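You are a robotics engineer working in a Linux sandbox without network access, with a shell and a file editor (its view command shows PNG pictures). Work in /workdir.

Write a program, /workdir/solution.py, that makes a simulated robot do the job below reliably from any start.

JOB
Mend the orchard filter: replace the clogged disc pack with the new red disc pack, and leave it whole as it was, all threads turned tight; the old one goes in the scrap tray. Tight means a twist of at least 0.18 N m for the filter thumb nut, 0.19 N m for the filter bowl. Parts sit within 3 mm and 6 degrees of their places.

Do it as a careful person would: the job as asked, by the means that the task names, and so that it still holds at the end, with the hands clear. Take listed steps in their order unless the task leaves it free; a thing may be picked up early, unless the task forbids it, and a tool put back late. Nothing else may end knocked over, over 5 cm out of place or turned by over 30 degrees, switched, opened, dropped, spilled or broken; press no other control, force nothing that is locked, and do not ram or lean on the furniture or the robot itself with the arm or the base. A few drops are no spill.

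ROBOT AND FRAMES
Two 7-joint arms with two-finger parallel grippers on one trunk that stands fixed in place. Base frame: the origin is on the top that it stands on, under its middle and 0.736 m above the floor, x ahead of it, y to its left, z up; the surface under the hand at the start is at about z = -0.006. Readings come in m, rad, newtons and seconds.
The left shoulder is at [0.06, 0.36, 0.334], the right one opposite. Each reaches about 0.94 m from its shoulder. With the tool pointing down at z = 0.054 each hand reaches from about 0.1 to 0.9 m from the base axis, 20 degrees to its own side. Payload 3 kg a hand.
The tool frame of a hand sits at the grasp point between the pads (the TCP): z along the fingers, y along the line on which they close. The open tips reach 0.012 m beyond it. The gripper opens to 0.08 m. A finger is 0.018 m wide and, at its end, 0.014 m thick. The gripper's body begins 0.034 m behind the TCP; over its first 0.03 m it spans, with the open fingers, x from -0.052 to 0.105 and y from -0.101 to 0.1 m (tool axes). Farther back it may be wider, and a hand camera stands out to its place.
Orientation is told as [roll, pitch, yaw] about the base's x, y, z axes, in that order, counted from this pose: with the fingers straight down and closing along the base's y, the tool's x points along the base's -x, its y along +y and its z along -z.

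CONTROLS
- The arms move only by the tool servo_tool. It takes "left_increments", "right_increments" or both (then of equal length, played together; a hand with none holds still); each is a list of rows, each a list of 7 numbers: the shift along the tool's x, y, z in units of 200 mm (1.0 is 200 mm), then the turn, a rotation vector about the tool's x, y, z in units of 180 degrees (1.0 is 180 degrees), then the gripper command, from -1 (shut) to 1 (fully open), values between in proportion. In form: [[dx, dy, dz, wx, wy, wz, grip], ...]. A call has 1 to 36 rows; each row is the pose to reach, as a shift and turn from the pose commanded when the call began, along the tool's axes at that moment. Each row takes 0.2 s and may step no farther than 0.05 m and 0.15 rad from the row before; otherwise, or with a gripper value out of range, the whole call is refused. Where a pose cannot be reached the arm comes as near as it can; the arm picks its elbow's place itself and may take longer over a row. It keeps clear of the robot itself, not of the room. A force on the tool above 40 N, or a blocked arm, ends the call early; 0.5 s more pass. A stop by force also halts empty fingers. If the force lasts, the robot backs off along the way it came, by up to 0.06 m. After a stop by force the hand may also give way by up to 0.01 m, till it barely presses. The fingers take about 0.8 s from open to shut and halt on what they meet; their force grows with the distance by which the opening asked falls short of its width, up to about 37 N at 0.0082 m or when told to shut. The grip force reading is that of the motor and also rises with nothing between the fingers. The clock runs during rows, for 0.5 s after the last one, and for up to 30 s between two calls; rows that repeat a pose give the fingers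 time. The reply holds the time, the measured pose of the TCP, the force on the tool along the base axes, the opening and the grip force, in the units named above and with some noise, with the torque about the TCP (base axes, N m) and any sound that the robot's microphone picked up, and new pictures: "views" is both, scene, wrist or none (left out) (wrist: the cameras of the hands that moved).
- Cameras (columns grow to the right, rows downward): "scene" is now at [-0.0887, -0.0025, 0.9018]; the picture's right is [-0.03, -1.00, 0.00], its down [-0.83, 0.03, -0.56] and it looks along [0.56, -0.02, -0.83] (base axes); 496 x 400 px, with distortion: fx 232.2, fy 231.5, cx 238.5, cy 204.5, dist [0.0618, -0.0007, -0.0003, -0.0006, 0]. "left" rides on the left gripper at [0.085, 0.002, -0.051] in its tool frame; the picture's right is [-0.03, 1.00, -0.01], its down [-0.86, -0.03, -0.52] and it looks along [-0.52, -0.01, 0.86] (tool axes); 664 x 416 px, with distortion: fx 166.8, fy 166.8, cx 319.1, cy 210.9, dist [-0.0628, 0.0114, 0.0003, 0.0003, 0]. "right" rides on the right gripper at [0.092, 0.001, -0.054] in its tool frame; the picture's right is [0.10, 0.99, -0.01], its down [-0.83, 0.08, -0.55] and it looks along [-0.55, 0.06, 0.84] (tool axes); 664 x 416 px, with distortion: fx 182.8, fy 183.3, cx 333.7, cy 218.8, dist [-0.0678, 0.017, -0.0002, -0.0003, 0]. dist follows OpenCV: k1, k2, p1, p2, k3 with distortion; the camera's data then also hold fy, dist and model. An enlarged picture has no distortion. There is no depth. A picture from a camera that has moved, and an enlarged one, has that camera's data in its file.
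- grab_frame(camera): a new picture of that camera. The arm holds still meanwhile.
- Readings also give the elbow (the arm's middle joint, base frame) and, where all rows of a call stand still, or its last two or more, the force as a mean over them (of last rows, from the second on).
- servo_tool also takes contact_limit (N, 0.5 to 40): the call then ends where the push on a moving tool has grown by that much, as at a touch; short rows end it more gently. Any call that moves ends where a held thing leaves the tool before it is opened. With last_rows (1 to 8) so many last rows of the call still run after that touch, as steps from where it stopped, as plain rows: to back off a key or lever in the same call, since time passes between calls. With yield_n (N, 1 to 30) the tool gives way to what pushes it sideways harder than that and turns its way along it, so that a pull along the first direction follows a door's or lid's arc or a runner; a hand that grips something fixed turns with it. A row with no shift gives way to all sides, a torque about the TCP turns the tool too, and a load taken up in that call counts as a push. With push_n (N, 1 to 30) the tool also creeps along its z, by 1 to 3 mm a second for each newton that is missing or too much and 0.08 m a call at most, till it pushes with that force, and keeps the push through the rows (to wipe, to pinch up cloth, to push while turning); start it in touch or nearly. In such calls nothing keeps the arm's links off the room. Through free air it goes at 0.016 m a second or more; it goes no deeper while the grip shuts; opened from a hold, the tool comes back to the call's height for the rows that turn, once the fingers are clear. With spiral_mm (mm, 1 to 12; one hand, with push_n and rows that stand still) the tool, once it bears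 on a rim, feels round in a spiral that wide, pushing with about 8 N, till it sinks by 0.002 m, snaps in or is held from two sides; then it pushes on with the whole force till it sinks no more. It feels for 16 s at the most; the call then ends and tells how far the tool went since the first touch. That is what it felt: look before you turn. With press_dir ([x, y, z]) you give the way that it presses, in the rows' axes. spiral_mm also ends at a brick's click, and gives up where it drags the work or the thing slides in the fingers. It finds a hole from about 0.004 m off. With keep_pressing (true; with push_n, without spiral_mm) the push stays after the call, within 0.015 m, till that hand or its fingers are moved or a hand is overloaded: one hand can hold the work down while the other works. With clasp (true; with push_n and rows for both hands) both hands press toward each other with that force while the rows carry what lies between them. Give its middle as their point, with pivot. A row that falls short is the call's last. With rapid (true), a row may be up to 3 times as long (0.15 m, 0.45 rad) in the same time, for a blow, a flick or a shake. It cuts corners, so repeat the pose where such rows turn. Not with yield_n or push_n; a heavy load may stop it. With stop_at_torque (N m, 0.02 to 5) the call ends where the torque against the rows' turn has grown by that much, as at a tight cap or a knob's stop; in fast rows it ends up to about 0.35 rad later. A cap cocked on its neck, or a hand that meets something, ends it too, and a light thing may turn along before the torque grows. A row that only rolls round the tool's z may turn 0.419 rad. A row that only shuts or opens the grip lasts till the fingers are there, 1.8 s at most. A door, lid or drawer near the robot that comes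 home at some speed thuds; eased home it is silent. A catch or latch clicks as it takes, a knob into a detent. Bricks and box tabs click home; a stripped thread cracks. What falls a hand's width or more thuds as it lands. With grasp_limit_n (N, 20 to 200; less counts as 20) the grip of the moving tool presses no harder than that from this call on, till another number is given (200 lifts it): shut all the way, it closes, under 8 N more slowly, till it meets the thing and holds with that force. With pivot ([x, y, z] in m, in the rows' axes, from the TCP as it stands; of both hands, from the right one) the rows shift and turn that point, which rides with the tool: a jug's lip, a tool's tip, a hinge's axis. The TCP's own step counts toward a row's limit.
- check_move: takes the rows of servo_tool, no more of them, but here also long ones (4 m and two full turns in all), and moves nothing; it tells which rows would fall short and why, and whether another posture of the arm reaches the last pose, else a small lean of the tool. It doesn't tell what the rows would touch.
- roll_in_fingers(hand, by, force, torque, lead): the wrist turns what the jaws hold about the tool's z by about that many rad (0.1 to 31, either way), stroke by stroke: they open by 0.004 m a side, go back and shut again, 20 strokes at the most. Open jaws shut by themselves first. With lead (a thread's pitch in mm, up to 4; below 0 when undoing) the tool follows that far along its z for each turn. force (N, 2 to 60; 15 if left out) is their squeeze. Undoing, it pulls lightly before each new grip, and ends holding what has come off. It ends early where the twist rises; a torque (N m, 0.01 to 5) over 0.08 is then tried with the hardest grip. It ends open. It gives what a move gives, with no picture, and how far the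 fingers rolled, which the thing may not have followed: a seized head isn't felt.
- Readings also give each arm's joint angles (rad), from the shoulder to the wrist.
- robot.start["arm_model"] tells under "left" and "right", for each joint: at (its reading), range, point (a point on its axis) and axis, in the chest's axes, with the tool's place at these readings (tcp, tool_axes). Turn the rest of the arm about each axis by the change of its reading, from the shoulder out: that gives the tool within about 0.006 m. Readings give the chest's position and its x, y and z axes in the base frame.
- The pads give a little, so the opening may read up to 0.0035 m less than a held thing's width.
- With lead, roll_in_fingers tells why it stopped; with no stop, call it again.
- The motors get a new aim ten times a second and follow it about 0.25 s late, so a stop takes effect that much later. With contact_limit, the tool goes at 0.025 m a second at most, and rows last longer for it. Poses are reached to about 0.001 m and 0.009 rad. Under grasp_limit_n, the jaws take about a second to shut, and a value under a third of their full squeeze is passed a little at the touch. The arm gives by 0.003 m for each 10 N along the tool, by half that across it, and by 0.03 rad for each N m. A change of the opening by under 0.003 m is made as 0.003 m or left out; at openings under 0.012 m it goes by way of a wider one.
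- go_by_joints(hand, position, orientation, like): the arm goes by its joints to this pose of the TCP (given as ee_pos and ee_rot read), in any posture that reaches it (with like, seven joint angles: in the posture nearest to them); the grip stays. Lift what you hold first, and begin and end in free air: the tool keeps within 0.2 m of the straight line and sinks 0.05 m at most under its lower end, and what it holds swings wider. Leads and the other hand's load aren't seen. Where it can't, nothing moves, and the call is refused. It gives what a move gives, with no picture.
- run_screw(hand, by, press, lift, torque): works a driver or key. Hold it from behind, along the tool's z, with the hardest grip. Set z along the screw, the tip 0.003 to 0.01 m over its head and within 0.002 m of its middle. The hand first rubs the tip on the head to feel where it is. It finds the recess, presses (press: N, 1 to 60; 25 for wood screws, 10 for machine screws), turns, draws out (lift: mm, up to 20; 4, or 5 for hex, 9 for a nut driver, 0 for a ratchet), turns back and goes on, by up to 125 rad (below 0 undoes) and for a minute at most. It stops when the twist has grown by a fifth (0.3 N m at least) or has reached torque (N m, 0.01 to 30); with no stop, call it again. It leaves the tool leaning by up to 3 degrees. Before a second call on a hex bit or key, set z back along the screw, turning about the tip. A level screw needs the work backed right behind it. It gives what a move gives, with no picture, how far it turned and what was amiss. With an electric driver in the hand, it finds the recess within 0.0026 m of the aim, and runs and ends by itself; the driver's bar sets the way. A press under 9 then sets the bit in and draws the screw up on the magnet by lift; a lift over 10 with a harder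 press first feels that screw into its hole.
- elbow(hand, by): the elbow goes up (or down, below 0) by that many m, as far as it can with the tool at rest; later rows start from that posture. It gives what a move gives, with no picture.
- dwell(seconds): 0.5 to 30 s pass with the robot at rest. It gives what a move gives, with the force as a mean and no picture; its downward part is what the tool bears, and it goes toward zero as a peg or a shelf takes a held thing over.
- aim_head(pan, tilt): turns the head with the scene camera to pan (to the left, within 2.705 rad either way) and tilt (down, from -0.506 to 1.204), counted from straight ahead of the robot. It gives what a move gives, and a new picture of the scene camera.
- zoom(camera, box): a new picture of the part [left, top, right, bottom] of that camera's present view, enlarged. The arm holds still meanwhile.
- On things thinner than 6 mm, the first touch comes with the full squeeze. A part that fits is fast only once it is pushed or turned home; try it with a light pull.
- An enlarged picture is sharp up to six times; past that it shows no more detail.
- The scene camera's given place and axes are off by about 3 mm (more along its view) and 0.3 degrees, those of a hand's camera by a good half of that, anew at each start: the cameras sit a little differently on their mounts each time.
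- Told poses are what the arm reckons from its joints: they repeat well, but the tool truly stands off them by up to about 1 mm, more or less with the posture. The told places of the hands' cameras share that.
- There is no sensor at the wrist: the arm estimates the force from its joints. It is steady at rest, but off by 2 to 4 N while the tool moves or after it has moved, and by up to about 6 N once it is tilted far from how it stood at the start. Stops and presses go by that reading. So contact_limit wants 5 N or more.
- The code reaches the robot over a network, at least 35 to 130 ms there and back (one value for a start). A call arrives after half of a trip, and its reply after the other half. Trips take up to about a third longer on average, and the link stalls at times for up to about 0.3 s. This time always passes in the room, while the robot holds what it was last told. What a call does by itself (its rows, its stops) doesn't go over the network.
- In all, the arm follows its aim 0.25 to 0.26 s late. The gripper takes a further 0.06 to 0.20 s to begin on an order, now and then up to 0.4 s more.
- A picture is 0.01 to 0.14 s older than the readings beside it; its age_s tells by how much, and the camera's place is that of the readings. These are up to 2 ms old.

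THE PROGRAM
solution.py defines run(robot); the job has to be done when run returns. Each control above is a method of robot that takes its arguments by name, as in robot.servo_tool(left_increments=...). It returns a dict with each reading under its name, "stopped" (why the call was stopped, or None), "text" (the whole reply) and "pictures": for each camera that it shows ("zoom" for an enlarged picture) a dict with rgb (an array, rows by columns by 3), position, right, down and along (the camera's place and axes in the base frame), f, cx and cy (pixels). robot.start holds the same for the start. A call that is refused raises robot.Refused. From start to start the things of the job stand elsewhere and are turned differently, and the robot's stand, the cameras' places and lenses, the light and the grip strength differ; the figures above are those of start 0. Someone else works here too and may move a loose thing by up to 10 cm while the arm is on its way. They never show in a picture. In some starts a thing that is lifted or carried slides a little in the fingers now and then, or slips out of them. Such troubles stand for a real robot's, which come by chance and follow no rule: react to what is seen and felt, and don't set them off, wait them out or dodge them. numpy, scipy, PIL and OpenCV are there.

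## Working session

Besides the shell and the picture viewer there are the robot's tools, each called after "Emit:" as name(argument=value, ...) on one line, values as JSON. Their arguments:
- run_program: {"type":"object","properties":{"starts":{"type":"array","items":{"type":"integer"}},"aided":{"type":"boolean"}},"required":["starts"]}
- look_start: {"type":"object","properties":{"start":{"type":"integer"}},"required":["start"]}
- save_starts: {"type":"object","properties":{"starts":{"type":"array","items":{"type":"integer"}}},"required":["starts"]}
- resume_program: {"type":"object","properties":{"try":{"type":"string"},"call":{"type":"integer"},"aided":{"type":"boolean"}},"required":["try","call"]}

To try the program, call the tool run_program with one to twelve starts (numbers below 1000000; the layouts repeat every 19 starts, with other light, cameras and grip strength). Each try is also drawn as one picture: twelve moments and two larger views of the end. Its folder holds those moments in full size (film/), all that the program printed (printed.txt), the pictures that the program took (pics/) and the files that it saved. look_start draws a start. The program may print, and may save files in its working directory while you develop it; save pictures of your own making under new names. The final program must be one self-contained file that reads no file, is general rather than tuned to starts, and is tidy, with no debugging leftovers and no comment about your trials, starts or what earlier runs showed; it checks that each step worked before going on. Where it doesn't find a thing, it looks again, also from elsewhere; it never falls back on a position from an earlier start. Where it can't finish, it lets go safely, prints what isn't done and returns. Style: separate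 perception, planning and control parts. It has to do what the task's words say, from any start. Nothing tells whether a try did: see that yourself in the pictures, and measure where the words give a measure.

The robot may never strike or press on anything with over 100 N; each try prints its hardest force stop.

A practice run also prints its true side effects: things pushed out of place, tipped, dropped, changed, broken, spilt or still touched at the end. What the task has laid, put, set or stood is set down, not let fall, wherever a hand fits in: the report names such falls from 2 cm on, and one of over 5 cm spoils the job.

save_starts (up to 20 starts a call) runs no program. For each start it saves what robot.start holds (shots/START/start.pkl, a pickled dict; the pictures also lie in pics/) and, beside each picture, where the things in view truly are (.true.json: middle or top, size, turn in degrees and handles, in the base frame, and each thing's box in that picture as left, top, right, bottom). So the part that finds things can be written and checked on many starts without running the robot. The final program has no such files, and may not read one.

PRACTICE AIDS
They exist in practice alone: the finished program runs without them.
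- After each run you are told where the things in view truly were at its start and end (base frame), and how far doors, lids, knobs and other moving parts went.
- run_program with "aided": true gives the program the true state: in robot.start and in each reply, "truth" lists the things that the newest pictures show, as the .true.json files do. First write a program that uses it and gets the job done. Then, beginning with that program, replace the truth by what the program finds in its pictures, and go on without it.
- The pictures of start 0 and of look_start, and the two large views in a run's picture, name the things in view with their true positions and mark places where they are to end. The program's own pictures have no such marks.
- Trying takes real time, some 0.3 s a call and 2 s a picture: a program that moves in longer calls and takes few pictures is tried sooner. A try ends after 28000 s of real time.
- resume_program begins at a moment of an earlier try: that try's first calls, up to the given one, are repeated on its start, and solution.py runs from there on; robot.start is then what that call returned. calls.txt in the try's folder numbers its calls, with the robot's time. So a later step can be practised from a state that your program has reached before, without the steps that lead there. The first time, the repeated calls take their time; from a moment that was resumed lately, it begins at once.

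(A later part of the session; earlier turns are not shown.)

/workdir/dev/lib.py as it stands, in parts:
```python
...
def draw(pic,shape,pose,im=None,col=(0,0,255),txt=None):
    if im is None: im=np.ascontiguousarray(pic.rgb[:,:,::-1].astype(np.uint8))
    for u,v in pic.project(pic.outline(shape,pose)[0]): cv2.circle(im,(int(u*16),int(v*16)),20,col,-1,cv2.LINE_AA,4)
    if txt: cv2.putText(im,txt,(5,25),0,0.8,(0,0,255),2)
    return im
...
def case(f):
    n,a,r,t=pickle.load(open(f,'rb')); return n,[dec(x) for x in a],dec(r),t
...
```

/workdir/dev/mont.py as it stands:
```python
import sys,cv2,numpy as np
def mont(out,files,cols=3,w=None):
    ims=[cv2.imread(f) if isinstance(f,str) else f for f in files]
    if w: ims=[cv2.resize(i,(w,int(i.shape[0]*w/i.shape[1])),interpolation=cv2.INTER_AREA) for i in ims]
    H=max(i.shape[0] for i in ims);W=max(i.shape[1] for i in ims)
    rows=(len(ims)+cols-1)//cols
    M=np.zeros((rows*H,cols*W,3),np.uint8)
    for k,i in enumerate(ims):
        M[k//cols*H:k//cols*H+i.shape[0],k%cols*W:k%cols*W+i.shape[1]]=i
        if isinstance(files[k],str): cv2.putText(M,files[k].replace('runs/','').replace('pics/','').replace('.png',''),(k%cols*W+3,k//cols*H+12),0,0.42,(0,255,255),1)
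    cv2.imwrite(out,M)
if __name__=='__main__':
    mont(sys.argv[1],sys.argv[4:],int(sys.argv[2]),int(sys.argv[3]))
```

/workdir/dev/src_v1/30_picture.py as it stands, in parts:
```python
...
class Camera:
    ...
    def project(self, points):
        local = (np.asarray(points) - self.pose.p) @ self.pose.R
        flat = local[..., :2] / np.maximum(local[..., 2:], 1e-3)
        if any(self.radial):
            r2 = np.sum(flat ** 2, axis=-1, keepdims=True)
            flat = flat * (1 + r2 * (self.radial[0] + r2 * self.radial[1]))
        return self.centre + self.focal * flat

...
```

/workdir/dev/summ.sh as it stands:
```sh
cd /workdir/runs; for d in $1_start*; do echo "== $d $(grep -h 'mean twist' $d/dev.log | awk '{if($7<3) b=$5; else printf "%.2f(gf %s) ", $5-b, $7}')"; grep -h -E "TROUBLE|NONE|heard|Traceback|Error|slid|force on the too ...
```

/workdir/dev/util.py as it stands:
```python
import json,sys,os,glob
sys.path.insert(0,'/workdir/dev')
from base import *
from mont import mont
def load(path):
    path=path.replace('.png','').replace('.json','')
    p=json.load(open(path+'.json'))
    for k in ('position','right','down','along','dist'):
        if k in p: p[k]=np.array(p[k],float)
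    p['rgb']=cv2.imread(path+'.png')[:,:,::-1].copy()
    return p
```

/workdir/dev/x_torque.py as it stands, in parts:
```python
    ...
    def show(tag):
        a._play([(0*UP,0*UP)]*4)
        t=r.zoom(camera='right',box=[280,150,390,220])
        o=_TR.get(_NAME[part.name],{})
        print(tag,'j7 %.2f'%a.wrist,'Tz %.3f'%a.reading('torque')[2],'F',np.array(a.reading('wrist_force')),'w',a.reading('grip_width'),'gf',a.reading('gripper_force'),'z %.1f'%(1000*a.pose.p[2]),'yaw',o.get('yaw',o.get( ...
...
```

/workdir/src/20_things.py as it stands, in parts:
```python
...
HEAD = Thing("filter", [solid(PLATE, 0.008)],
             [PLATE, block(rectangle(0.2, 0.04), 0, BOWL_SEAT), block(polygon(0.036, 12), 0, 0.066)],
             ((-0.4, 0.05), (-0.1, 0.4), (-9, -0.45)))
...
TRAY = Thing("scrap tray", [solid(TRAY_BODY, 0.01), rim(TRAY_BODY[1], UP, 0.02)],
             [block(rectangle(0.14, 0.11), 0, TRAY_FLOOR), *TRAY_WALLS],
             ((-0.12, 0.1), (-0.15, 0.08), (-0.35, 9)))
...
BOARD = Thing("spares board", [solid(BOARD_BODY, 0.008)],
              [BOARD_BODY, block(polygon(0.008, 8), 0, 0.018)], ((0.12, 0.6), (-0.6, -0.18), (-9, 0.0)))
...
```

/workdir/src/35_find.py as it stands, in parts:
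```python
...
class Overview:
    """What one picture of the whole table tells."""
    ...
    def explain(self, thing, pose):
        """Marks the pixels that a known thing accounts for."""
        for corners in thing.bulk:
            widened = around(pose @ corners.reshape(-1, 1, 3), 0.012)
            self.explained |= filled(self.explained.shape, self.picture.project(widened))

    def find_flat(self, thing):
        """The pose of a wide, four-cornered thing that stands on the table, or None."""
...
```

Emit:
run_program(starts=[19,20,21,22,28,29,34,36,37,24,26,31], aided=true)

```text
start 19: the program ran to its end; ended at 759 s after 531 calls; force stops 0; side effects: none; picture: runs/028_start19/film.png
truly, at the start (base frame, m): filter head middle [0.483, -0.097, 0.073], turned 63.0 degrees; red disc pack middle [0.483, -0.333, 0.013], turned 76.0 degrees; yellow disc pack middle [0.483, -0.097, 0.095], turned 63.0 degrees; blue disc pack middle [0.483, -0.097, 0.117], turned 63.0 degrees; filter collar middle [0.483, -0.097, 0.133], turned 63.0 degrees; filter thumb nut middle [0.483, -0.097, 0.149], turned 52.0 degrees; filter bowl middle [0.483, -0.097, 0.12], turned 63.0 degrees; clogged disc pack middle [0.483, -0.097, 0.073], turned 63.0 degrees; filter scrap top [0.532, 0.11, -0.002], turned 92.0 degrees; scrap tray middle [0.532, 0.11, 0.009], turned 92.0 degrees; filter spares board middle [0.538, -0.293, 0.003], turned 39.0 degrees
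truly, at the end (base frame, m): filter head middle [0.483, -0.098, 0.073], turned 63.0 degrees; red disc pack middle [0.482, -0.097, 0.073], turned 121.0 degrees; yellow disc pack middle [0.483, -0.097, 0.095], turned 17.0 degrees; blue disc pack middle [0.483, -0.098, 0.117], turned 77.0 degrees; filter collar middle [0.483, -0.097, 0.133], turned 154.0 degrees; filter thumb nut middle [0.483, -0.098, 0.146], turned 138.0 degrees; filter bowl middle [0.483, -0.098, 0.12], turned -41.0 degrees; clogged disc pack middle [0.518, 0.108, 0.009], turned 138.0 degrees; filter scrap top [0.532, 0.11, -0.002], turned 92.0 degrees; orange t-shirt middle [0.201, -0.621, 0.03], its own corners (two of the hem, then the upper outer ends) [[0.271, -0.623, 0.002], [0.213, -0.622, 0.002], [0.174, -0.524, 0.001], [0.254, -0.712, 0.001]], the middle of its top edge [0.097, -0.603, 0.002], 22% lying open
The filter is mended, and the clogged pack is in the tray.

start 20: the program ran to its end; ended at 987 s after 657 calls; force stops 0; side effects: none; picture: runs/028_start20/film.png
truly, at the start (base frame, m): filter head middle [0.49, -0.037, 0.078], turned 129.0 degrees; red disc pack middle [0.525, -0.292, 0.018], turned 100.0 degrees; yellow disc pack middle [0.49, -0.037, 0.1], turned 129.0 degrees; blue disc pack middle [0.49, -0.037, 0.122], turned 129.0 degrees; filter collar middle [0.49, -0.037, 0.138], turned 129.0 degrees; filter thumb nut middle [0.49, -0.037, 0.153], turned -101.0 degrees; filter bowl middle [0.49, -0.037, 0.127], turned -21.0 degrees; clogged disc pack middle [0.49, -0.037, 0.078], turned 129.0 degrees; filter scrap top [0.405, 0.178, 0.003], turned 92.0 degrees; filter spares board middle [0.536, -0.327, 0.008], turned 107.0 degrees
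truly, at the end (base frame, m): filter head middle [0.49, -0.037, 0.078], turned 129.0 degrees; red disc pack middle [0.49, -0.038, 0.078], turned -109.0 degrees; yellow disc pack middle [0.49, -0.037, 0.1], turned 118.0 degrees; blue disc pack middle [0.49, -0.037, 0.122], turned 158.0 degrees; filter collar middle [0.49, -0.037, 0.138], turned 141.0 degrees; filter thumb nut middle [0.49, -0.037, 0.151], turned -150.0 degrees; filter bowl middle [0.49, -0.037, 0.125], turned 175.0 degrees; clogged disc pack middle [0.412, 0.178, 0.014], turned 14.0 degrees; filter scrap top [0.405, 0.178, 0.003], turned 92.0 degrees; orange t-shirt middle [0.308, -0.594, 0.037], its own corners (two of the hem, then the upper outer ends) [[0.373, -0.578, 0.007], [0.319, -0.594, 0.007], [0.255, -0.509, 0.006], [0.378, -0.657, 0.006]], the middle of its top edge [0.205, -0.606, 0.007], 21% lying open; small wash basket middle [0.302, -0.586, 0.032], turned 103.0 degrees
Trying again, since the hand gets no good hold of the collar.
Trying again, since a part slipped out of the fingers.
The filter is mended, and the clogged pack is in the tray.

start 21: the program ran to its end; ended at 195 s after 104 calls; force stops 0; side effects: none; picture: runs/028_start21/film.png
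truly, at the start (base frame, m): filter head middle [0.519, -0.046, 0.077], turned 117.0 degrees; red disc pack middle [0.526, -0.272, 0.016], turned 106.0 degrees; yellow disc pack middle [0.519, -0.046, 0.1], turned 117.0 degrees; blue disc pack middle [0.519, -0.046, 0.122], turned 117.0 degrees; filter collar middle [0.519, -0.046, 0.138], turned 117.0 degrees; filter thumb nut middle [0.519, -0.046, 0.15], turned 117.0 degrees; filter bowl middle [0.519, -0.046, 0.125], turned -150.0 degrees; clogged disc pack middle [0.519, -0.046, 0.078], turned 117.0 degrees; filter scrap top [0.485, 0.227, 0.003], turned 108.0 degrees; scrap tray middle [0.485, 0.227, 0.014], turned 108.0 degrees
truly, at the end (base frame, m): filter head middle [0.519, -0.046, 0.077], turned 117.0 degrees; red disc pack middle [0.526, -0.272, 0.016], turned 106.0 degrees; yellow disc pack middle [0.519, -0.046, 0.1], turned 117.0 degrees; blue disc pack middle [0.519, -0.046, 0.122], turned 117.0 degrees; filter collar middle [0.519, -0.046, 0.138], turned 117.0 degrees; filter thumb nut middle [0.519, -0.046, 0.15], turned 117.0 degrees; filter bowl middle [0.519, -0.046, 0.125], turned -150.0 degrees; clogged disc pack middle [0.519, -0.046, 0.078], turned 117.0 degrees; filter scrap top [0.485, 0.227, 0.003], turned 108.0 degrees; orange t-shirt middle [0.275, -0.551, 0.035], its own corners (two of the hem, then the upper outer ends) [[0.344, -0.541, 0.006], [0.287, -0.551, 0.006], [0.231, -0.46, 0.006], [0.342, -0.626, 0.006]], the middle of its top edge [0.17, -0.551, 0.006], 22% lying open; small wash basket middle [0.277, -0.546, 0.032], turned 97.0 degrees
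Trying again, since the bowl is not to be seen on the filter.
Trying again, since the bowl is not to be seen on the filter.
Trying again, since the bowl is not to be seen on the filter.
Trying again, since the bowl is not to be seen on the filter.
Trying again, since the bowl is not to be seen on the filter.
The filter is not mended: could not find the filter and the tray, since the bowl is not to be seen on the filter.

start 22: the program ran to its end; ended at 823 s after 562 calls; force stops 0; side effects: none; picture: runs/028_start22/film.png
truly, at the start (base frame, m): filter head middle [0.317, -0.025, 0.07], turned 134.0 degrees; red disc pack middle [0.471, -0.182, 0.003], turned 134.0 degrees; yellow disc pack middle [0.317, -0.025, 0.093], turned 134.0 degrees; blue disc pack middle [0.317, -0.025, 0.115], turned 134.0 degrees; filter collar middle [0.317, -0.025, 0.131], turned 134.0 degrees; filter thumb nut middle [0.317, -0.025, 0.145], turned -74.0 degrees; filter bowl middle [0.317, -0.025, 0.117], turned 134.0 degrees; clogged disc pack middle [0.317, -0.025, 0.071], turned 134.0 degrees; filter scrap top [0.177, 0.25, -0.004], turned 125.0 degrees; filter spares board middle [0.556, -0.139, 0.001], turned 148.0 degrees
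truly, at the end (base frame, m): filter head middle [0.317, -0.025, 0.07], turned 134.0 degrees; red disc pack middle [0.317, -0.025, 0.071], turned -170.0 degrees; yellow disc pack middle [0.317, -0.025, 0.093], turned 135.0 degrees; blue disc pack middle [0.317, -0.025, 0.115], turned 63.0 degrees; filter collar middle [0.317, -0.025, 0.131], turned -15.0 degrees; filter thumb nut middle [0.317, -0.025, 0.144], turned -114.0 degrees; filter bowl middle [0.317, -0.025, 0.117], turned -35.0 degrees; clogged disc pack middle [0.18, 0.248, 0.007], turned 30.0 degrees; filter scrap top [0.177, 0.25, -0.004], turned 125.0 degrees; orange t-shirt middle [0.522, -0.522, 0.029], its own corners (two of the hem, then the upper outer ends) [[0.567, -0.472, -0.001], [0.531, -0.516, -0.001], [0.43, -0.481, -0.001], [0.616, -0.535, -0.001]], the middle of its top edge [0.443, -0.59, 0.0], 21% lying open; small wash basket middle [0.512, -0.518, 0.025], turned 137.0 degrees
Trying again, since a part slipped out of the fingers.
The filter is mended, and the clogged pack is in the tray.

start 28: the program ran to its end; ended at 803 s after 547 calls; force stops 0; side effects: none; picture: runs/028_start28/film.png
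truly, at the start (base frame, m): filter head middle [0.472, 0.09, 0.078], turned 157.0 degrees; red disc pack middle [0.607, -0.072, 0.019], turned 152.0 degrees; yellow disc pack middle [0.472, 0.09, 0.101], turned 157.0 degrees; blue disc pack middle [0.472, 0.09, 0.123], turned 157.0 degrees; filter collar middle [0.472, 0.09, 0.139], turned 157.0 degrees; filter thumb nut middle [0.472, 0.09, 0.152], turned -74.0 degrees; filter bowl middle [0.472, 0.09, 0.127], turned -43.0 degrees; clogged disc pack middle [0.472, 0.09, 0.079], turned 157.0 degrees; filter scrap top [0.193, 0.159, 0.004], turned 131.0 degrees
truly, at the end (base frame, m): filter head middle [0.472, 0.09, 0.078], turned 157.0 degrees; red disc pack middle [0.472, 0.09, 0.079], turned 152.0 degrees; yellow disc pack middle [0.472, 0.089, 0.101], turned 156.0 degrees; blue disc pack middle [0.472, 0.09, 0.123], turned -114.0 degrees; filter collar middle [0.472, 0.09, 0.139], turned -129.0 degrees; filter thumb nut middle [0.472, 0.09, 0.152], turned 83.0 degrees; filter bowl middle [0.472, 0.09, 0.125], turned 77.0 degrees; clogged disc pack middle [0.177, 0.184, 0.015], turned -8.0 degrees; filter scrap top [0.195, 0.162, 0.004], turned 131.0 degrees; orange t-shirt middle [0.602, -0.489, 0.037], its own corners (two of the hem, then the upper outer ends) [[0.641, -0.434, 0.007], [0.611, -0.481, 0.007], [0.506, -0.461, 0.007], [0.697, -0.49, 0.007]], the middle of its top edge [0.533, -0.567, 0.008], 21% lying open
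The filter is mended, and the clogged pack is in the tray.

start 29: the program ran to its end; ended at 848 s after 559 calls; force stops 0; side effects: none; picture: runs/028_start29/film.png
truly, at the start (base frame, m): filter head middle [0.455, -0.114, 0.074], turned 75.0 degrees; red disc pack middle [0.505, -0.363, 0.015], turned 86.0 degrees; yellow disc pack middle [0.455, -0.114, 0.097], turned 75.0 degrees; blue disc pack middle [0.455, -0.114, 0.119], turned 75.0 degrees; filter collar middle [0.455, -0.114, 0.135], turned 75.0 degrees; filter thumb nut middle [0.455, -0.114, 0.148], turned 75.0 degrees; filter bowl middle [0.455, -0.114, 0.123], turned -119.0 degrees; clogged disc pack middle [0.455, -0.114, 0.075], turned 75.0 degrees; filter scrap top [0.492, 0.155, 0.0], turned 91.0 degrees; filter spares board middle [0.486, -0.302, 0.005], turned 88.0 degrees; scrap tray middle [0.492, 0.155, 0.011], turned 91.0 degrees
truly, at the end (base frame, m): filter head middle [0.455, -0.114, 0.074], turned 75.0 degrees; red disc pack middle [0.455, -0.114, 0.075], turned 86.0 degrees; yellow disc pack middle [0.455, -0.113, 0.097], turned 76.0 degrees; blue disc pack middle [0.456, -0.114, 0.119], turned 120.0 degrees; filter collar middle [0.456, -0.114, 0.135], turned -159.0 degrees; filter thumb nut middle [0.455, -0.114, 0.148], turned 73.0 degrees; filter bowl middle [0.455, -0.114, 0.122], turned 163.0 degrees; clogged disc pack middle [0.48, 0.152, 0.011], turned 165.0 degrees; filter scrap top [0.492, 0.155, 0.0], turned 91.0 degrees
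Trying again, since a part slipped out of the fingers.
The filter is mended, and the clogged pack is in the tray.

start 34: the program ran to its end; ended at 838 s after 593 calls; force stops 0; side effects: none; picture: runs/028_start34/film.png
truly, at the start (base frame, m): filter head middle [0.406, 0.083, 0.075], turned 162.0 degrees; red disc pack middle [0.534, -0.085, 0.015], turned 133.0 degrees; yellow disc pack middle [0.406, 0.083, 0.097], turned 162.0 degrees; blue disc pack middle [0.406, 0.083, 0.119], turned 162.0 degrees; filter collar middle [0.406, 0.083, 0.135], turned 162.0 degrees; filter thumb nut middle [0.406, 0.083, 0.15], turned 82.0 degrees; filter bowl middle [0.406, 0.083, 0.122], turned 162.0 degrees; clogged disc pack middle [0.406, 0.083, 0.075], turned 162.0 degrees; filter scrap top [0.149, 0.143, 0.0], turned 128.0 degrees; filter spares board middle [0.569, -0.088, 0.005], turned -162.0 degrees; orchard filter leaflet middle [0.26, -0.235, 0.129], turned 133.0 degrees
truly, at the end (base frame, m): filter head middle [0.406, 0.083, 0.075], turned 162.0 degrees; red disc pack middle [0.407, 0.084, 0.075], turned -77.0 degrees; yellow disc pack middle [0.407, 0.083, 0.097], turned 161.0 degrees; blue disc pack middle [0.406, 0.083, 0.119], turned 161.0 degrees; filter collar middle [0.407, 0.083, 0.135], turned 147.0 degrees; filter thumb nut middle [0.406, 0.083, 0.148], turned 172.0 degrees; filter bowl middle [0.406, 0.083, 0.122], turned -111.0 degrees; clogged disc pack middle [0.157, 0.13, 0.011], turned 57.0 degrees; filter scrap top [0.149, 0.143, 0.0], turned 128.0 degrees
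Trying again, since the fingers missed the thumb nut.
The filter is mended, and the clogged pack is in the tray.

start 36: the program ran to its end; ended at 550 s after 336 calls; force stops 0; side effects: none; picture: runs/028_start36/film.png
truly, at the start (base frame, m): filter head middle [0.437, -0.033, 0.068], turned 99.0 degrees; red disc pack middle [0.582, -0.209, 0.006], turned 114.0 degrees; yellow disc pack middle [0.437, -0.033, 0.091], turned 99.0 degrees; blue disc pack middle [0.437, -0.033, 0.113], turned 99.0 degrees; filter collar middle [0.437, -0.033, 0.129], turned 99.0 degrees; filter thumb nut middle [0.437, -0.033, 0.142], turned 99.0 degrees; filter bowl middle [0.437, -0.033, 0.116], turned 99.0 degrees; clogged disc pack middle [0.437, -0.033, 0.069], turned 99.0 degrees; filter scrap top [0.427, 0.191, -0.006], turned 117.0 degrees; scrap tray middle [0.427, 0.191, 0.005], turned 117.0 degrees; filter spares board middle [0.507, -0.268, -0.001], turned 92.0 degrees
truly, at the end (base frame, m): filter head middle [0.437, -0.033, 0.068], turned 99.0 degrees; red disc pack middle [0.582, -0.209, 0.006], turned 114.0 degrees; yellow disc pack middle [0.399, -0.301, 0.001], turned 23.0 degrees; blue disc pack middle [0.54, 0.079, 0.001], turned 84.0 degrees; filter collar middle [0.6, -0.001, -0.005], turned 113.0 degrees; filter thumb nut middle [0.6, -0.101, -0.002], turned 133.0 degrees; filter bowl middle [0.64, -0.42, 0.06], turned -21.0 degrees; clogged disc pack middle [0.323, 0.26, 0.001], turned 83.0 degrees; filter scrap top [0.427, 0.191, -0.006], turned 117.0 degrees; orange t-shirt middle [0.308, -0.6, 0.028], its own corners (two of the hem, then the upper outer ends) [[0.374, -0.583, -0.002], [0.32, -0.599, -0.002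], [0.254, -0.515, -0.003], [0.38, -0.662, -0.003]], the middle of its top edge [0.206, -0.613, -0.002], 21% lying open; small wash basket middle [0.303, -0.591, 0.023], turned 103.0 degrees
Trying again, since the clogged pack does not lie in the tray.
Trying again, since the arm has no room to get there.
Trying again, since the arm has no room to get there.
Trying again, since the arm has no room to get there.
Trying again, since the arm has no room to get there.
The filter is not mended: could not put the clogged pack in the tray, since the arm has no room to get there.

start 37: the program ran to its end; ended at 788 s after 556 calls; force stops 0; side effects: none; picture: runs/028_start37/film.png
truly, at the start (base frame, m): filter head middle [0.521, -0.073, 0.075], turned 100.0 degrees; red disc pack middle [0.561, -0.289, 0.015], turned 100.0 degrees; yellow disc pack middle [0.521, -0.073, 0.097], turned 100.0 degrees; blue disc pack middle [0.521, -0.073, 0.119], turned 100.0 degrees; filter collar middle [0.521, -0.073, 0.135], turned 100.0 degrees; filter thumb nut middle [0.521, -0.073, 0.149], turned -132.0 degrees; filter bowl middle [0.521, -0.073, 0.123], turned 170.0 degrees; clogged disc pack middle [0.521, -0.073, 0.075], turned 100.0 degrees; filter scrap top [0.394, 0.211, 0.0], turned 115.0 degrees; scrap tray middle [0.394, 0.211, 0.011], turned 115.0 degrees
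truly, at the end (base frame, m): filter head middle [0.521, -0.073, 0.075], turned 100.0 degrees; red disc pack middle [0.521, -0.072, 0.075], turned -139.0 degrees; yellow disc pack middle [0.521, -0.073, 0.097], turned 101.0 degrees; blue disc pack middle [0.521, -0.073, 0.119], turned 115.0 degrees; filter collar middle [0.521, -0.073, 0.135], turned 100.0 degrees; filter thumb nut middle [0.521, -0.073, 0.148], turned 129.0 degrees; filter bowl middle [0.521, -0.073, 0.122], turned 127.0 degrees; clogged disc pack middle [0.379, 0.202, 0.011], turned -170.0 degrees; filter scrap top [0.394, 0.211, 0.0], turned 115.0 degrees; orange t-shirt middle [0.295, -0.566, 0.034], its own corners (two of the hem, then the upper outer ends) [[0.36, -0.548, 0.004], [0.307, -0.565, 0.004], [0.24, -0.482, 0.003], [0.368, -0.627, 0.003]], the middle of its top edge [0.193, -0.58, 0.004], 21% lying open; small wash basket middle [0.289, -0.557, 0.029], turned 104.0 degrees
The filter is mended, and the clogged pack is in the tray.

start 24: the program ran to its end; ended at 809 s after 533 calls; force stops 0; side effects: none; picture: runs/028_start24/film.png
truly, at the start (base frame, m): filter head middle [0.564, -0.106, 0.076], turned 100.0 degrees; red disc pack middle [0.602, -0.323, 0.017], turned 100.0 degrees; yellow disc pack middle [0.564, -0.106, 0.099], turned 100.0 degrees; blue disc pack middle [0.564, -0.106, 0.121], turned 100.0 degrees; filter collar middle [0.564, -0.106, 0.137], turned 100.0 degrees; filter thumb nut middle [0.564, -0.106, 0.152], turned -41.0 degrees; filter bowl middle [0.564, -0.106, 0.126], turned 84.0 degrees; clogged disc pack middle [0.564, -0.106, 0.077], turned 100.0 degrees; filter scrap top [0.489, 0.186, 0.002], turned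 99.0 degrees; scrap tray middle [0.489, 0.186, 0.013], turned 99.0 degrees; filter spares board middle [0.58, -0.386, 0.007], turned 72.0 degrees
truly, at the end (base frame, m): filter head middle [0.564, -0.106, 0.076], turned 100.0 degrees; red disc pack middle [0.564, -0.105, 0.077], turned 130.0 degrees; yellow disc pack middle [0.563, -0.106, 0.099], turned 91.0 degrees; blue disc pack middle [0.564, -0.106, 0.121], turned 100.0 degrees; filter collar middle [0.564, -0.106, 0.137], turned 160.0 degrees; filter thumb nut middle [0.564, -0.106, 0.15], turned 20.0 degrees; filter bowl middle [0.564, -0.106, 0.123], turned 6.0 degrees; clogged disc pack middle [0.473, 0.182, 0.013], turned 160.0 degrees; filter scrap top [0.489, 0.186, 0.002], turned 99.0 degrees; orange t-shirt middle [0.306, -0.606, 0.035], its own corners (two of the hem, then the upper outer ends) [[0.372, -0.593, 0.005], [0.318, -0.606, 0.005], [0.257, -0.518, 0.005], [0.373, -0.672, 0.005]], the middle of its top edge [0.203, -0.613, 0.006], 21% lying open; small wash basket middle [0.301, -0.597, 0.031], turned 100.0 degrees
Trying again, since the yellow disc pack is not where it was.
The filter is mended, and the clogged pack is in the tray.

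start 26: the program ran to its end; ended at 879 s after 624 calls; force stops 0; side effects: none; picture: runs/028_start26/film.png
truly, at the start (base frame, m): filter head middle [0.501, -0.052, 0.07], turned 102.0 degrees; red disc pack middle [0.545, -0.268, 0.01], turned 102.0 degrees; yellow disc pack middle [0.501, -0.052, 0.092], turned 102.0 degrees; blue disc pack middle [0.501, -0.052, 0.114], turned 102.0 degrees; filter collar middle [0.501, -0.052, 0.13], turned 102.0 degrees; filter thumb nut middle [0.501, -0.052, 0.143], turned 102.0 degrees; filter bowl middle [0.501, -0.052, 0.117], turned 102.0 degrees; clogged disc pack middle [0.501, -0.052, 0.07], turned 102.0 degrees; filter scrap top [0.499, 0.159, -0.005], turned 89.0 degrees; scrap tray middle [0.499, 0.159, 0.006], turned 89.0 degrees; orchard filter leaflet middle [0.246, -0.138, 0.124], turned 110.0 degrees; filter spares board middle [0.493, -0.28, 0.0], turned 108.0 degrees
truly, at the end (base frame, m): filter head middle [0.501, -0.052, 0.07], turned 102.0 degrees; red disc pack middle [0.501, -0.052, 0.07], turned -124.0 degrees; yellow disc pack middle [0.501, -0.052, 0.092], turned 103.0 degrees; blue disc pack middle [0.5, -0.052, 0.114], turned 90.0 degrees; filter collar middle [0.501, -0.052, 0.13], turned -89.0 degrees; filter thumb nut middle [0.501, -0.052, 0.143], turned -22.0 degrees; filter bowl middle [0.501, -0.052, 0.117], turned 0.0 degrees; clogged disc pack middle [0.488, 0.153, 0.006], turned 161.0 degrees; filter scrap top [0.499, 0.159, -0.005], turned 89.0 degrees; orange t-shirt middle [0.277, -0.586, 0.029], its own corners (two of the hem, then the upper outer ends) [[0.343, -0.577, -0.001], [0.288, -0.587, -0.001], [0.232, -0.496, -0.002], [0.341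, -0.656, -0.002]], the middle of its top edge [0.173, -0.588, -0.001], 21% lying open; small wash basket middle [0.272, -0.577, 0.024], turned 97.0 degrees
Trying again, since a part slipped out of the fingers.
Trying again, since a part slipped out of the fingers.
The filter is mended, and the clogged pack is in the tray.

start 31: the program ran to its end; ended at 821 s after 533 calls; force stops 0; side effects: none; picture: runs/028_start31/film.png
truly, at the start (base frame, m): filter head middle [0.328, -0.057, 0.076], turned 131.0 degrees; red disc pack middle [0.542, -0.136, 0.017], turned 141.0 degrees; yellow disc pack middle [0.328, -0.057, 0.099], turned 131.0 degrees; blue disc pack middle [0.328, -0.057, 0.121], turned 131.0 degrees; filter collar middle [0.328, -0.057, 0.137], turned 131.0 degrees; filter thumb nut middle [0.328, -0.057, 0.151], turned -79.0 degrees; filter bowl middle [0.328, -0.057, 0.126], turned 57.0 degrees; clogged disc pack middle [0.328, -0.057, 0.077], turned 131.0 degrees; filter scrap top [0.194, 0.13, 0.002], turned 152.0 degrees; filter spares board middle [0.56, -0.077, 0.007], turned 180.0 degrees; orange t-shirt middle [0.558, -0.506, 0.036], its own corners (two of the hem, then the upper outer ends) [[0.598, -0.452, 0.006], [0.567, -0.499, 0.006], [0.462, -0.473, 0.005], [0.652, -0.51, 0.005]], the middle of its top edge [0.485, -0.58, 0.006], 21% lying open; orchard filter leaflet middle [0.2, -0.204, 0.131], turned 142.0 degrees; small wash basket middle [0.548, -0.503, 0.031], turned 142.0 degrees
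truly, at the end (base frame, m): filter head middle [0.328, -0.057, 0.076], turned 131.0 degrees; red disc pack middle [0.328, -0.057, 0.077], turned 141.0 degrees; yellow disc pack middle [0.328, -0.056, 0.099], turned 131.0 degrees; blue disc pack middle [0.328, -0.057, 0.121], turned 116.0 degrees; filter collar middle [0.328, -0.057, 0.137], turned 167.0 degrees; filter thumb nut middle [0.328, -0.057, 0.15], turned -121.0 degrees; filter bowl middle [0.328, -0.057, 0.124], turned -46.0 degrees; clogged disc pack middle [0.193, 0.128, 0.013], turned 101.0 degrees; filter scrap top [0.194, 0.13, 0.002], turned 152.0 degrees; orange t-shirt middle [0.558, -0.506, 0.036], its own corners (two of the hem, then the upper outer ends) [[0.598, -0.452, 0.006], [0.567, -0.499, 0.006], [0.462, -0.473, 0.005], [0.652, -0.51, 0.005]], the middle of its top edge [0.485, -0.58, 0.006], 21% lying open; small wash basket middle [0.548, -0.503, 0.031], turned 142.0 degrees
The filter is mended, and the clogged pack is in the tray.
```

```bash
cd /workdir && sh dev/summ.sh 028 6; echo; head -20 runs/028_start21/dev.log | cut -c1-200
```

```text
== 028_start19 0.43(gf 39) 0.46(gf 39) 
== 028_start20 0.32(gf 35) 0.44(gf 35) 
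[384 589] TROUBLE the hand gets no good hold of the collar
[569 853] TROUBLE a part slipped out of the fingers
== 028_start21 
[16 28]    find_upright bowl [0.3] NONE 0.2s
[16 28] TROUBLE the bowl is not to be seen on the filter
[33 60]    find_upright bowl [0.3] NONE 0.1s
[33 60] TROUBLE the bowl is not to be seen on the filter
[50 92]    find_upright bowl [0.27] NONE 0.2s
[50 92] TROUBLE the bowl is not to be seen on the filter
== 028_start22 0.41(gf 38) 0.62(gf 38) 
[138 242]     servo_tool heard: thud|stopped in row 7 (right hand): the held thing left the tool; the commanded pose is now the measured one z 194.8 F [-0.2  1.1 -1.4] Tz
[138 242] TROUBLE a part slipped out of the fingers
[147 250]    find_loose blue disc pack [0.25, 0.62] NONE 1.4s
== 028_start24 0.28(gf 40) 0.54(gf 40) 
[221 372]    find_loose yellow disc pack [0.06, 0.21] NONE 1.5s
[221 372] TROUBLE the yellow disc pack is not where it was
[227 379]    find_loose yellow disc pack [0.03, 0.05] NONE 1.5s
== 028_start26 0.29(gf 37) 0.46(gf 37) 
[141 238] TROUBLE a part slipped out of the fingers
[389 558] TROUBLE a part slipped out of the fingers
== 028_start28 0.40(gf 44) 0.56(gf 44) 
== 028_start29 0.32(gf 36) 0.47(gf 36) 
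[457 697] TROUBLE a part slipped out of the fingers
[464 705]    find_loose bowl [0.2, 0.36] NONE 5.4s
== 028_start31 0.33(gf 34) 0.43(gf 34) 
== 028_start34 0.04(gf 38) 0.37(gf 38) 0.51(gf 37) 
[359 519] TROUBLE the fingers missed the thumb nut
[366 528]    find_loose thumb nut [0.06, 0.18] NONE 0.8s
== 028_start36 
[199 324] TROUBLE the clogged pack does not lie in the tray
[219 354] TROUBLE the arm has no room to get there
[248 400] TROUBLE the arm has no room to get there
[273 444] TROUBLE the arm has no room to get there
[300 489] TROUBLE the arm has no room to get there
[326 534] TROUBLE the arm has no room to get there
== 028_start37 0.36(gf 31) 0.54(gf 31) 

[0 0] get_ready
[4 11] survey
[6 15]    at [ 400. -600.  420.] yaw 0 tilt 0 gaps  q [-0.3 -0.5 -0.3  2.3 -0.1  1.3 -0.5]
[9 20]    at [ 563. -252.  306.] yaw 75 tilt 30 gaps [63. 30. 30. 30.] q [ 0.2  0.1  0.2  2.  -0.4  1.4 -0.8]
[11 21]    find_pads  [0.97] [-1.4  0.1  2.6] 0.1s
[14 27]    at [139. 119. 192.] yaw 150 tilt 0 gaps [ 68.  48. -60. -60.] q [ 0.8 -0.2  0.6  2.3  0.1  1.  -1.3]
[16 28]    find_upright bowl [0.3] NONE 0.2s
[16 28] TROUBLE the bowl is not to be seen on the filter
[16 28] get_ready
[20 39] survey
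[23 47]    at [ 400. -600.  420.] yaw 0 tilt 0 gaps  q [-0.2 -0.5 -0.4  2.3 -0.2  1.3 -0.5]
[26 52]    at [ 563. -252.  306.] yaw 75 tilt 30 gaps [63. 30. 30. 30.] q [ 0.3  0.1  0.1  2.  -0.4  1.4 -0.8]
[28 53]    find_pads  [0.98] [ 0. -0. -0.] 0.1s
[31 59]    at [139. 119. 192.] yaw 150 tilt 0 gaps [ 68.  43. -60. -60.] q [ 0.9 -0.2  0.5  2.3  0.1  1.  -1.3]
[33 60]    find_upright bowl [0.3] NONE 0.1s
[33 60] TROUBLE the bowl is not to be seen on the filter
[33 60] get_ready
[37 71] survey
[40 79]    at [ 400. -600.  420.] yaw 0 tilt 0 gaps  q [-0.1 -0.5 -0.4  2.3 -0.2  1.3 -0.4]
[43 84]    at [ 563. -252.  306.] yaw 75 tilt 30 gaps [63. 30. 30. 30.] q [ 0.3  0.1  0.1  2.  -0.4  1.4 -0.8]
```

```bash
cd /workdir && sed -n '/discard/,$p' runs/028_start36/dev.log | grep -v "check:" | cut -c1-200 | head -60
```

```text
[170 282] discard
[170 282] take_off clogged disc pack
[173 286]    at [437. -33.  77.] yaw 105 tilt 42 gaps [25. 25. 25. 15.] q [ 0.5  0.4  0.4  2.  -0.7  1.4 -0.5]
[175 287]    find_upright clogged disc pack [0.98] off [-0.5 -0.3  0.1] lean 0.0 ERR [-0.1 -0.4  0.4] lean 0.0/0 0.1s
[186 304]    find_held clogged disc pack [0.81] hold [-6.  -0.   5.7] tilt 42.2 (was [-5.7 -0.3  5.6] 42.1) ERR [ 0.1 -0.4  0.2] lean 0.1/0 0.1s
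[188 307]    at [439. 175.  16.] yaw 120 tilt 34 gaps [11. -0. -0. -0.] q [ 0.8  0.9  0.4  1.4 -0.8  1.4 -0.6]
[189 310]     servo_tool stopped in row 14 (right hand): TOUCH z 16.0 F [ 1.  -1.   2.7] Tz 0.01 w 0.0408
[193 313]    find_loose clogged disc pack [0.88, 0.89] off [ 1.1  0.5 11.4] lean 0.0 ERR [-0.3  0.3  0.4] lean 0.0/0 1.5s
[195 318]    at [437. -33. 181.] yaw 105 tilt 42 gaps [129. 129. 122.  97.] q [ 0.6  0.3  0.4  2.1 -0.7  1.4 -0.5]
[195 318] survey
[198 324]    at [ 400. -600.  420.] yaw 0 tilt 0 gaps [178. 178. 178. 178.] q [-0.2 -0.5 -0.4  2.3 -0.2  1.3 -0.4]
[199 324] TROUBLE the clogged pack does not lie in the tray
[199 324] discard
[199 324] pick_up clogged disc pack
[203 335]    at [389. 189. 105.] yaw 165 tilt 30 gaps [30. 30. 30. 22.] q [ 0.8  0.6  0.4  1.9 -1.   0.9 -1. ]
[205 336]    find_loose clogged disc pack [0.85, 0.86] off [ 1.2  0.6 11.3] lean 0.0 ERR [-0.2  0.4  0.3] lean 0.0/0 1.4s
[207 341]    at [439. 176.  13.] yaw 90 tilt 0 gaps [13. 13. 13. 13.] q [ 0.6  0.7  0.4  1.8 -0.4  0.7 -0.4]
[209 342]    find_loose clogged disc pack [0.85, 0.84] off [ 0.   0.2 10.8] lean 0.0 ERR [-0.2  0.5  0.1] lean 0.0/0 1.4s
[219 354]    find_held clogged disc pack [0.78] hold [ 0.3 -0.1  8. ] tilt 0.1 (was [-0.5  0.1  8.3] 0.1) ERR [ 0.1 -0.2  0. ] lean 0.2/0 0.1s
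[219 354] TROUBLE the arm has no room to get there
[219 354] park clogged disc pack
[221 356]    at [340. 280.   9.] yaw 120 tilt 0 gaps [ 52.  47.  32. -59.] q [ 0.8  0.9  0.5  1.5 -0.5  0.8 -0.7]
[222 359]     servo_tool stopped in row 13 (right hand): TOUCH z 9.2 F [ 2.1 -0.9  1.3] Tz 0.12 w 0.0408
[227 369] go_by_joints     elbow [-0.1 -0.5 -0.4  2.3 -0.2  1.3 -0.4] None
[227 369] discard
[227 369] pick_up clogged disc pack
[231 378]    at [383. 255. 101.] yaw -30 tilt 30 gaps [102. 102. 102. 102.] q [0.6 0.8 0.4 1.5 0.3 0.9 1.2]
[233 379]    find_loose clogged disc pack [0.86, 0.86] off [-0.2 -0.5 11.1] lean 0.0 ERR [-0.1 -0.2  0.2] lean 0.0/0 1.4s
[236 387]    at [340. 280.   9.] yaw 135 tilt 0 gaps [ 30.  30.  27. -59.] q [ 0.6  1.   0.6  1.5 -0.7  0.9 -0.8]
[238 388]    find_loose clogged disc pack [0.81, 0.8] off [-0.  -0.2 10.9] lean 0.0 ERR [-0.1 -0.4  0.1] lean 0.0/0 1.4s
[248 400]    find_held clogged disc pack [0.73] hold [-0.7 -0.1  9.1] tilt -0.1 (was [-0.7 -0.4  9. ] -0.4) ERR [-0.6  0.5  0. ] lean 0.3/0 0.1s
[248 400] TROUBLE the arm has no room to get there
[248 400] park clogged disc pack
[250 403]    at [320. 259.  10.] yaw 90 tilt -0 gaps [ 45.  45.  11. -58.] q [ 0.7  0.9  0.5  1.7 -0.6  0.8 -0.1]
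[251 406]     servo_tool stopped in row 12 (right hand): TOUCH z 10.2 F [ 2.4 -0.4  2.5] Tz 0.09 w 0.0408
[256 416] go_by_joints     elbow [-0.1 -0.5 -0.4  2.3 -0.2  1.3 -0.4] None
[256 416] discard
[256 416] pick_up clogged disc pack
[260 427]    at [368. 248. 101.] yaw -15 tilt 30 gaps [102. 102. 102. 102.] q [0.6 0.9 0.4 1.4 0.2 1.1 1.1]
[262 427]    find_loose clogged disc pack [0.87, 0.87] off [-0.2 -0.1 11.4] lean 0.0 ERR [ 0.1 -0.2  0.4] lean 0.0/0 1.5s
[264 434]    at [319. 261.   9.] yaw 105 tilt 0 gaps [ 30.  30.   7. -59.] q [ 0.7  0.9  0.5  1.7 -0.6  0.8 -0.3]
[266 435]    find_loose clogged disc pack [0.83, 0.81] off [ 0.  -0.1 10.8] lean 0.0 ERR [ 0.1 -0.3  0.2] lean 0.0/0 1.5s
[273 444]    find_held clogged disc pack [0.79] hold [-0.3 -0.1  8.1] tilt -0.0 (was [-0.2  0.2  8.1] 0.1) ERR [-0.2 -0.3 -0.4] lean 0.1/0 0.1s
[273 444] TROUBLE the arm has no room to get there
[273 444] park clogged disc pack
[275 446]    at [340. 280.   9.] yaw 120 tilt -0 gaps [ 52.  47.  37. -59.] q [ 0.7  1.   0.6  1.5 -0.6  0.8 -0.6]
[276 449]     servo_tool stopped in row 12 (right hand): TOUCH z 9.4 F [-0.8 -0.2  1.4] Tz 0.01 w 0.0408
[281 459] go_by_joints     elbow [-0.1 -0.5 -0.4  2.3 -0.2  1.3 -0.4] None
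[281 459] discard
[281 459] pick_up clogged disc pack
[285 468]    at [386. 256. 101.] yaw -30 tilt 30 gaps [102. 102. 102. 102.] q [0.6 0.8 0.4 1.5 0.3 0.9 1.2]
[287 469]    find_loose clogged disc pack [0.87, 0.87] off [-0.  -1.2 11.1] lean 0.0 ERR [ 0.  -0.2  0.3] lean 0.0/0 1.4s
[290 477]    at [343. 280.   9.] yaw 135 tilt 0 gaps [ 30.  30.  27. -59.] q [ 0.7  1.   0.6  1.5 -0.7  0.9 -0.8]
[292 478]    find_loose clogged disc pack [0.81, 0.8] off [-0.2  0.  10.8] lean 0.0 ERR [-0.1 -0.2  0.1] lean 0.0/0 1.5s
[300 489]    find_held clogged disc pack [0.76] hold [ 0.4 -0.   7.2] tilt 0.5 (was [0.3 0.1 7.3] 0.1) ERR [-0.1 -0.3 -0.7] lean 0.5/0 0.1s
[300 489] TROUBLE the arm has no room to get there
[300 489] park clogged disc pack
[302 491]    at [340. 280.   8.] yaw 120 tilt 1 gaps [ 51.  47.  31. -60.] q [ 0.7  1.   0.6  1.5 -0.6  0.9 -0.6]
[303 494]     servo_tool stopped in row 12 (right hand): TOUCH z 8.3 F [ 2.2 -3.2  3.6] Tz 0.01 w 0.0408
[308 504] go_by_joints     elbow [-0.1 -0.5 -0.4  2.3 -0.2  1.3 -0.4] None
```

```bash
cd /workdir && ls runs/028_start21/*overview* runs/028_start36/*overview* && cat > dev/t9.py <<'EOF'
exec(open('/workdir/dev/lib.py').read())
ims=[]
for f in sys.argv[1:]:
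    n,a,r,t=case(f); pic,table=a; ov=Overview(pic,table)
    im=np.ascontiguousarray(pic.rgb[:,:,::-1].astype(np.uint8))
    im2=im.copy(); im2[ov.bare_pixels]=(im2[ov.bare_pixels]*0.5+[0,0,120]).astype(np.uint8)
    e=ov.on_table&~ndimage.binary_erosion(ov.on_table)
    for u,v in pic.project(ov.ground[e]): cv2.circle(im2,(int(u),int(v)),1,(255,0,0),-1)
    for th,col in ((HEAD,(0,0,255)),(BOARD,(255,0,0)),(TRAY,(255,0,255))):
        p=ov.find_flat(th); print(f,th.name,p and p.p)
        if p: draw(pic,th.shape,p,im,col); ov.explain(th,p)
    ims+=[im,im2]
mont('/workdir/my/show.png',ims,2,700)
EOF
python3 dev/t9.py runs/028_start21/f007_overview.pkl runs/028_start36/f199_overview.pkl
```

```text
runs/028_start21/f007_overview.pkl
runs/028_start21/f024_overview.pkl
runs/028_start21/f041_overview.pkl
runs/028_start21/f058_overview.pkl
runs/028_start21/f075_overview.pkl
runs/028_start21/f092_overview.pkl
runs/028_start36/f007_overview.pkl
runs/028_start36/f020_overview.pkl
runs/028_start36/f199_overview.pkl
runs/028_start21/f007_overview.pkl filter [ 0.1388  0.1188 -0.    ]
runs/028_start21/f007_overview.pkl spares board [ 0.4392 -0.2695  0.    ]
runs/028_start21/f007_overview.pkl scrap tray [ 0.4847  0.22   -0.    ]
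runs/028_start36/f199_overview.pkl filter [ 0.4431 -0.0338 -0.0098]
runs/028_start36/f199_overview.pkl spares board [ 0.438   0.1943 -0.0098]
runs/028_start36/f199_overview.pkl scrap tray [ 0.1499  0.089  -0.0098]
```

View /workdir/my/show.png

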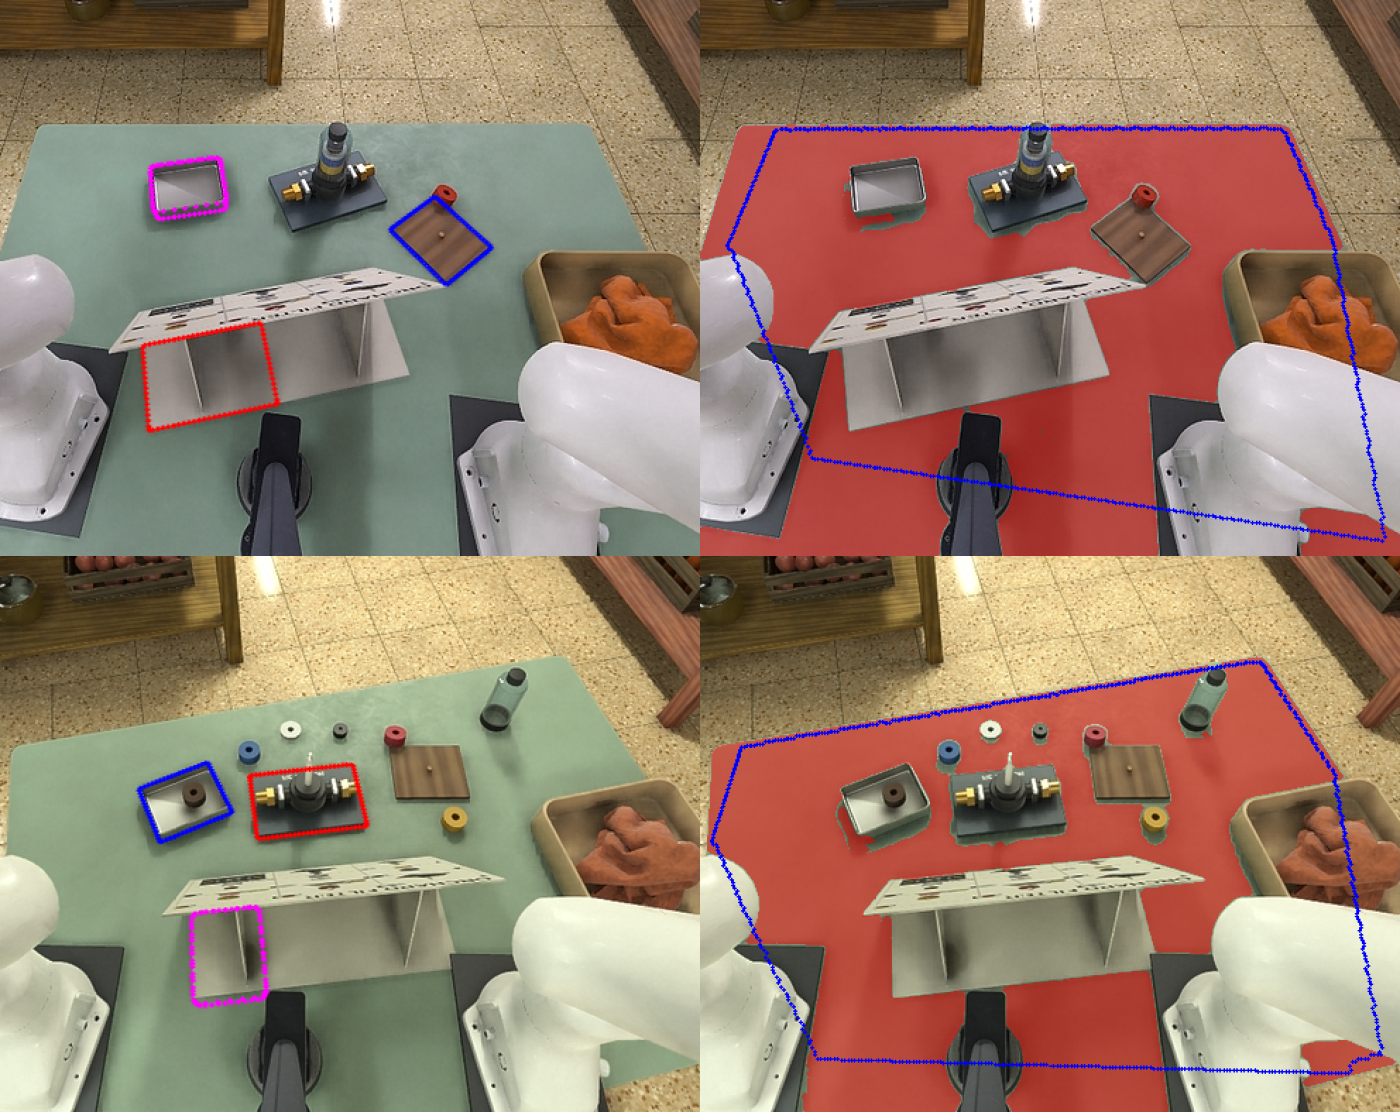

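Emit:
save_starts(starts=[40,41,42,43,44,45,46,47,48,49,50,51,52,53,54,55,56,57,58,59])

```text
shots/40: start.pkl, pics/000_scene.true.json, pics/000_right.true.json, pics/000_left.true.json
shots/41: start.pkl, pics/000_scene.true.json, pics/000_right.true.json, pics/000_left.true.json
shots/42: start.pkl, pics/000_scene.true.json, pics/000_right.true.json, pics/000_left.true.json
shots/43: start.pkl, pics/000_scene.true.json, pics/000_right.true.json, pics/000_left.true.json
shots/44: start.pkl, pics/000_scene.true.json, pics/000_right.true.json, pics/000_left.true.json
shots/45: start.pkl, pics/000_scene.true.json, pics/000_right.true.json, pics/000_left.true.json
shots/46: start.pkl, pics/000_scene.true.json, pics/000_right.true.json, pics/000_left.true.json
shots/47: start.pkl, pics/000_scene.true.json, pics/000_right.true.json, pics/000_left.true.json
shots/48: start.pkl, pics/000_scene.true.json, pics/000_right.true.json, pics/000_left.true.json
shots/49: start.pkl, pics/000_scene.true.json, pics/000_right.true.json, pics/000_left.true.json
shots/50: start.pkl, pics/000_scene.true.json, pics/000_right.true.json, pics/000_left.true.json
shots/51: start.pkl, pics/000_scene.true.json, pics/000_right.true.json, pics/000_left.true.json
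shots/52: start.pkl, pics/000_scene.true.json, pics/000_right.true.json, pics/000_left.true.json
shots/53: start.pkl, pics/000_scene.true.json, pics/000_right.true.json, pics/000_left.true.json
shots/54: start.pkl, pics/000_scene.true.json, pics/000_right.true.json, pics/000_left.true.json
shots/55: start.pkl, pics/000_scene.true.json, pics/000_right.true.json, pics/000_left.true.json
shots/56: start.pkl, pics/000_scene.true.json, pics/000_right.true.json, pics/000_left.true.json
shots/57: start.pkl, pics/000_scene.true.json, pics/000_right.true.json, pics/000_left.true.json
shots/58: start.pkl, pics/000_scene.true.json, pics/000_right.true.json, pics/000_left.true.json
shots/59: start.pkl, pics/000_scene.true.json, pics/000_right.true.json, pics/000_left.true.json
```

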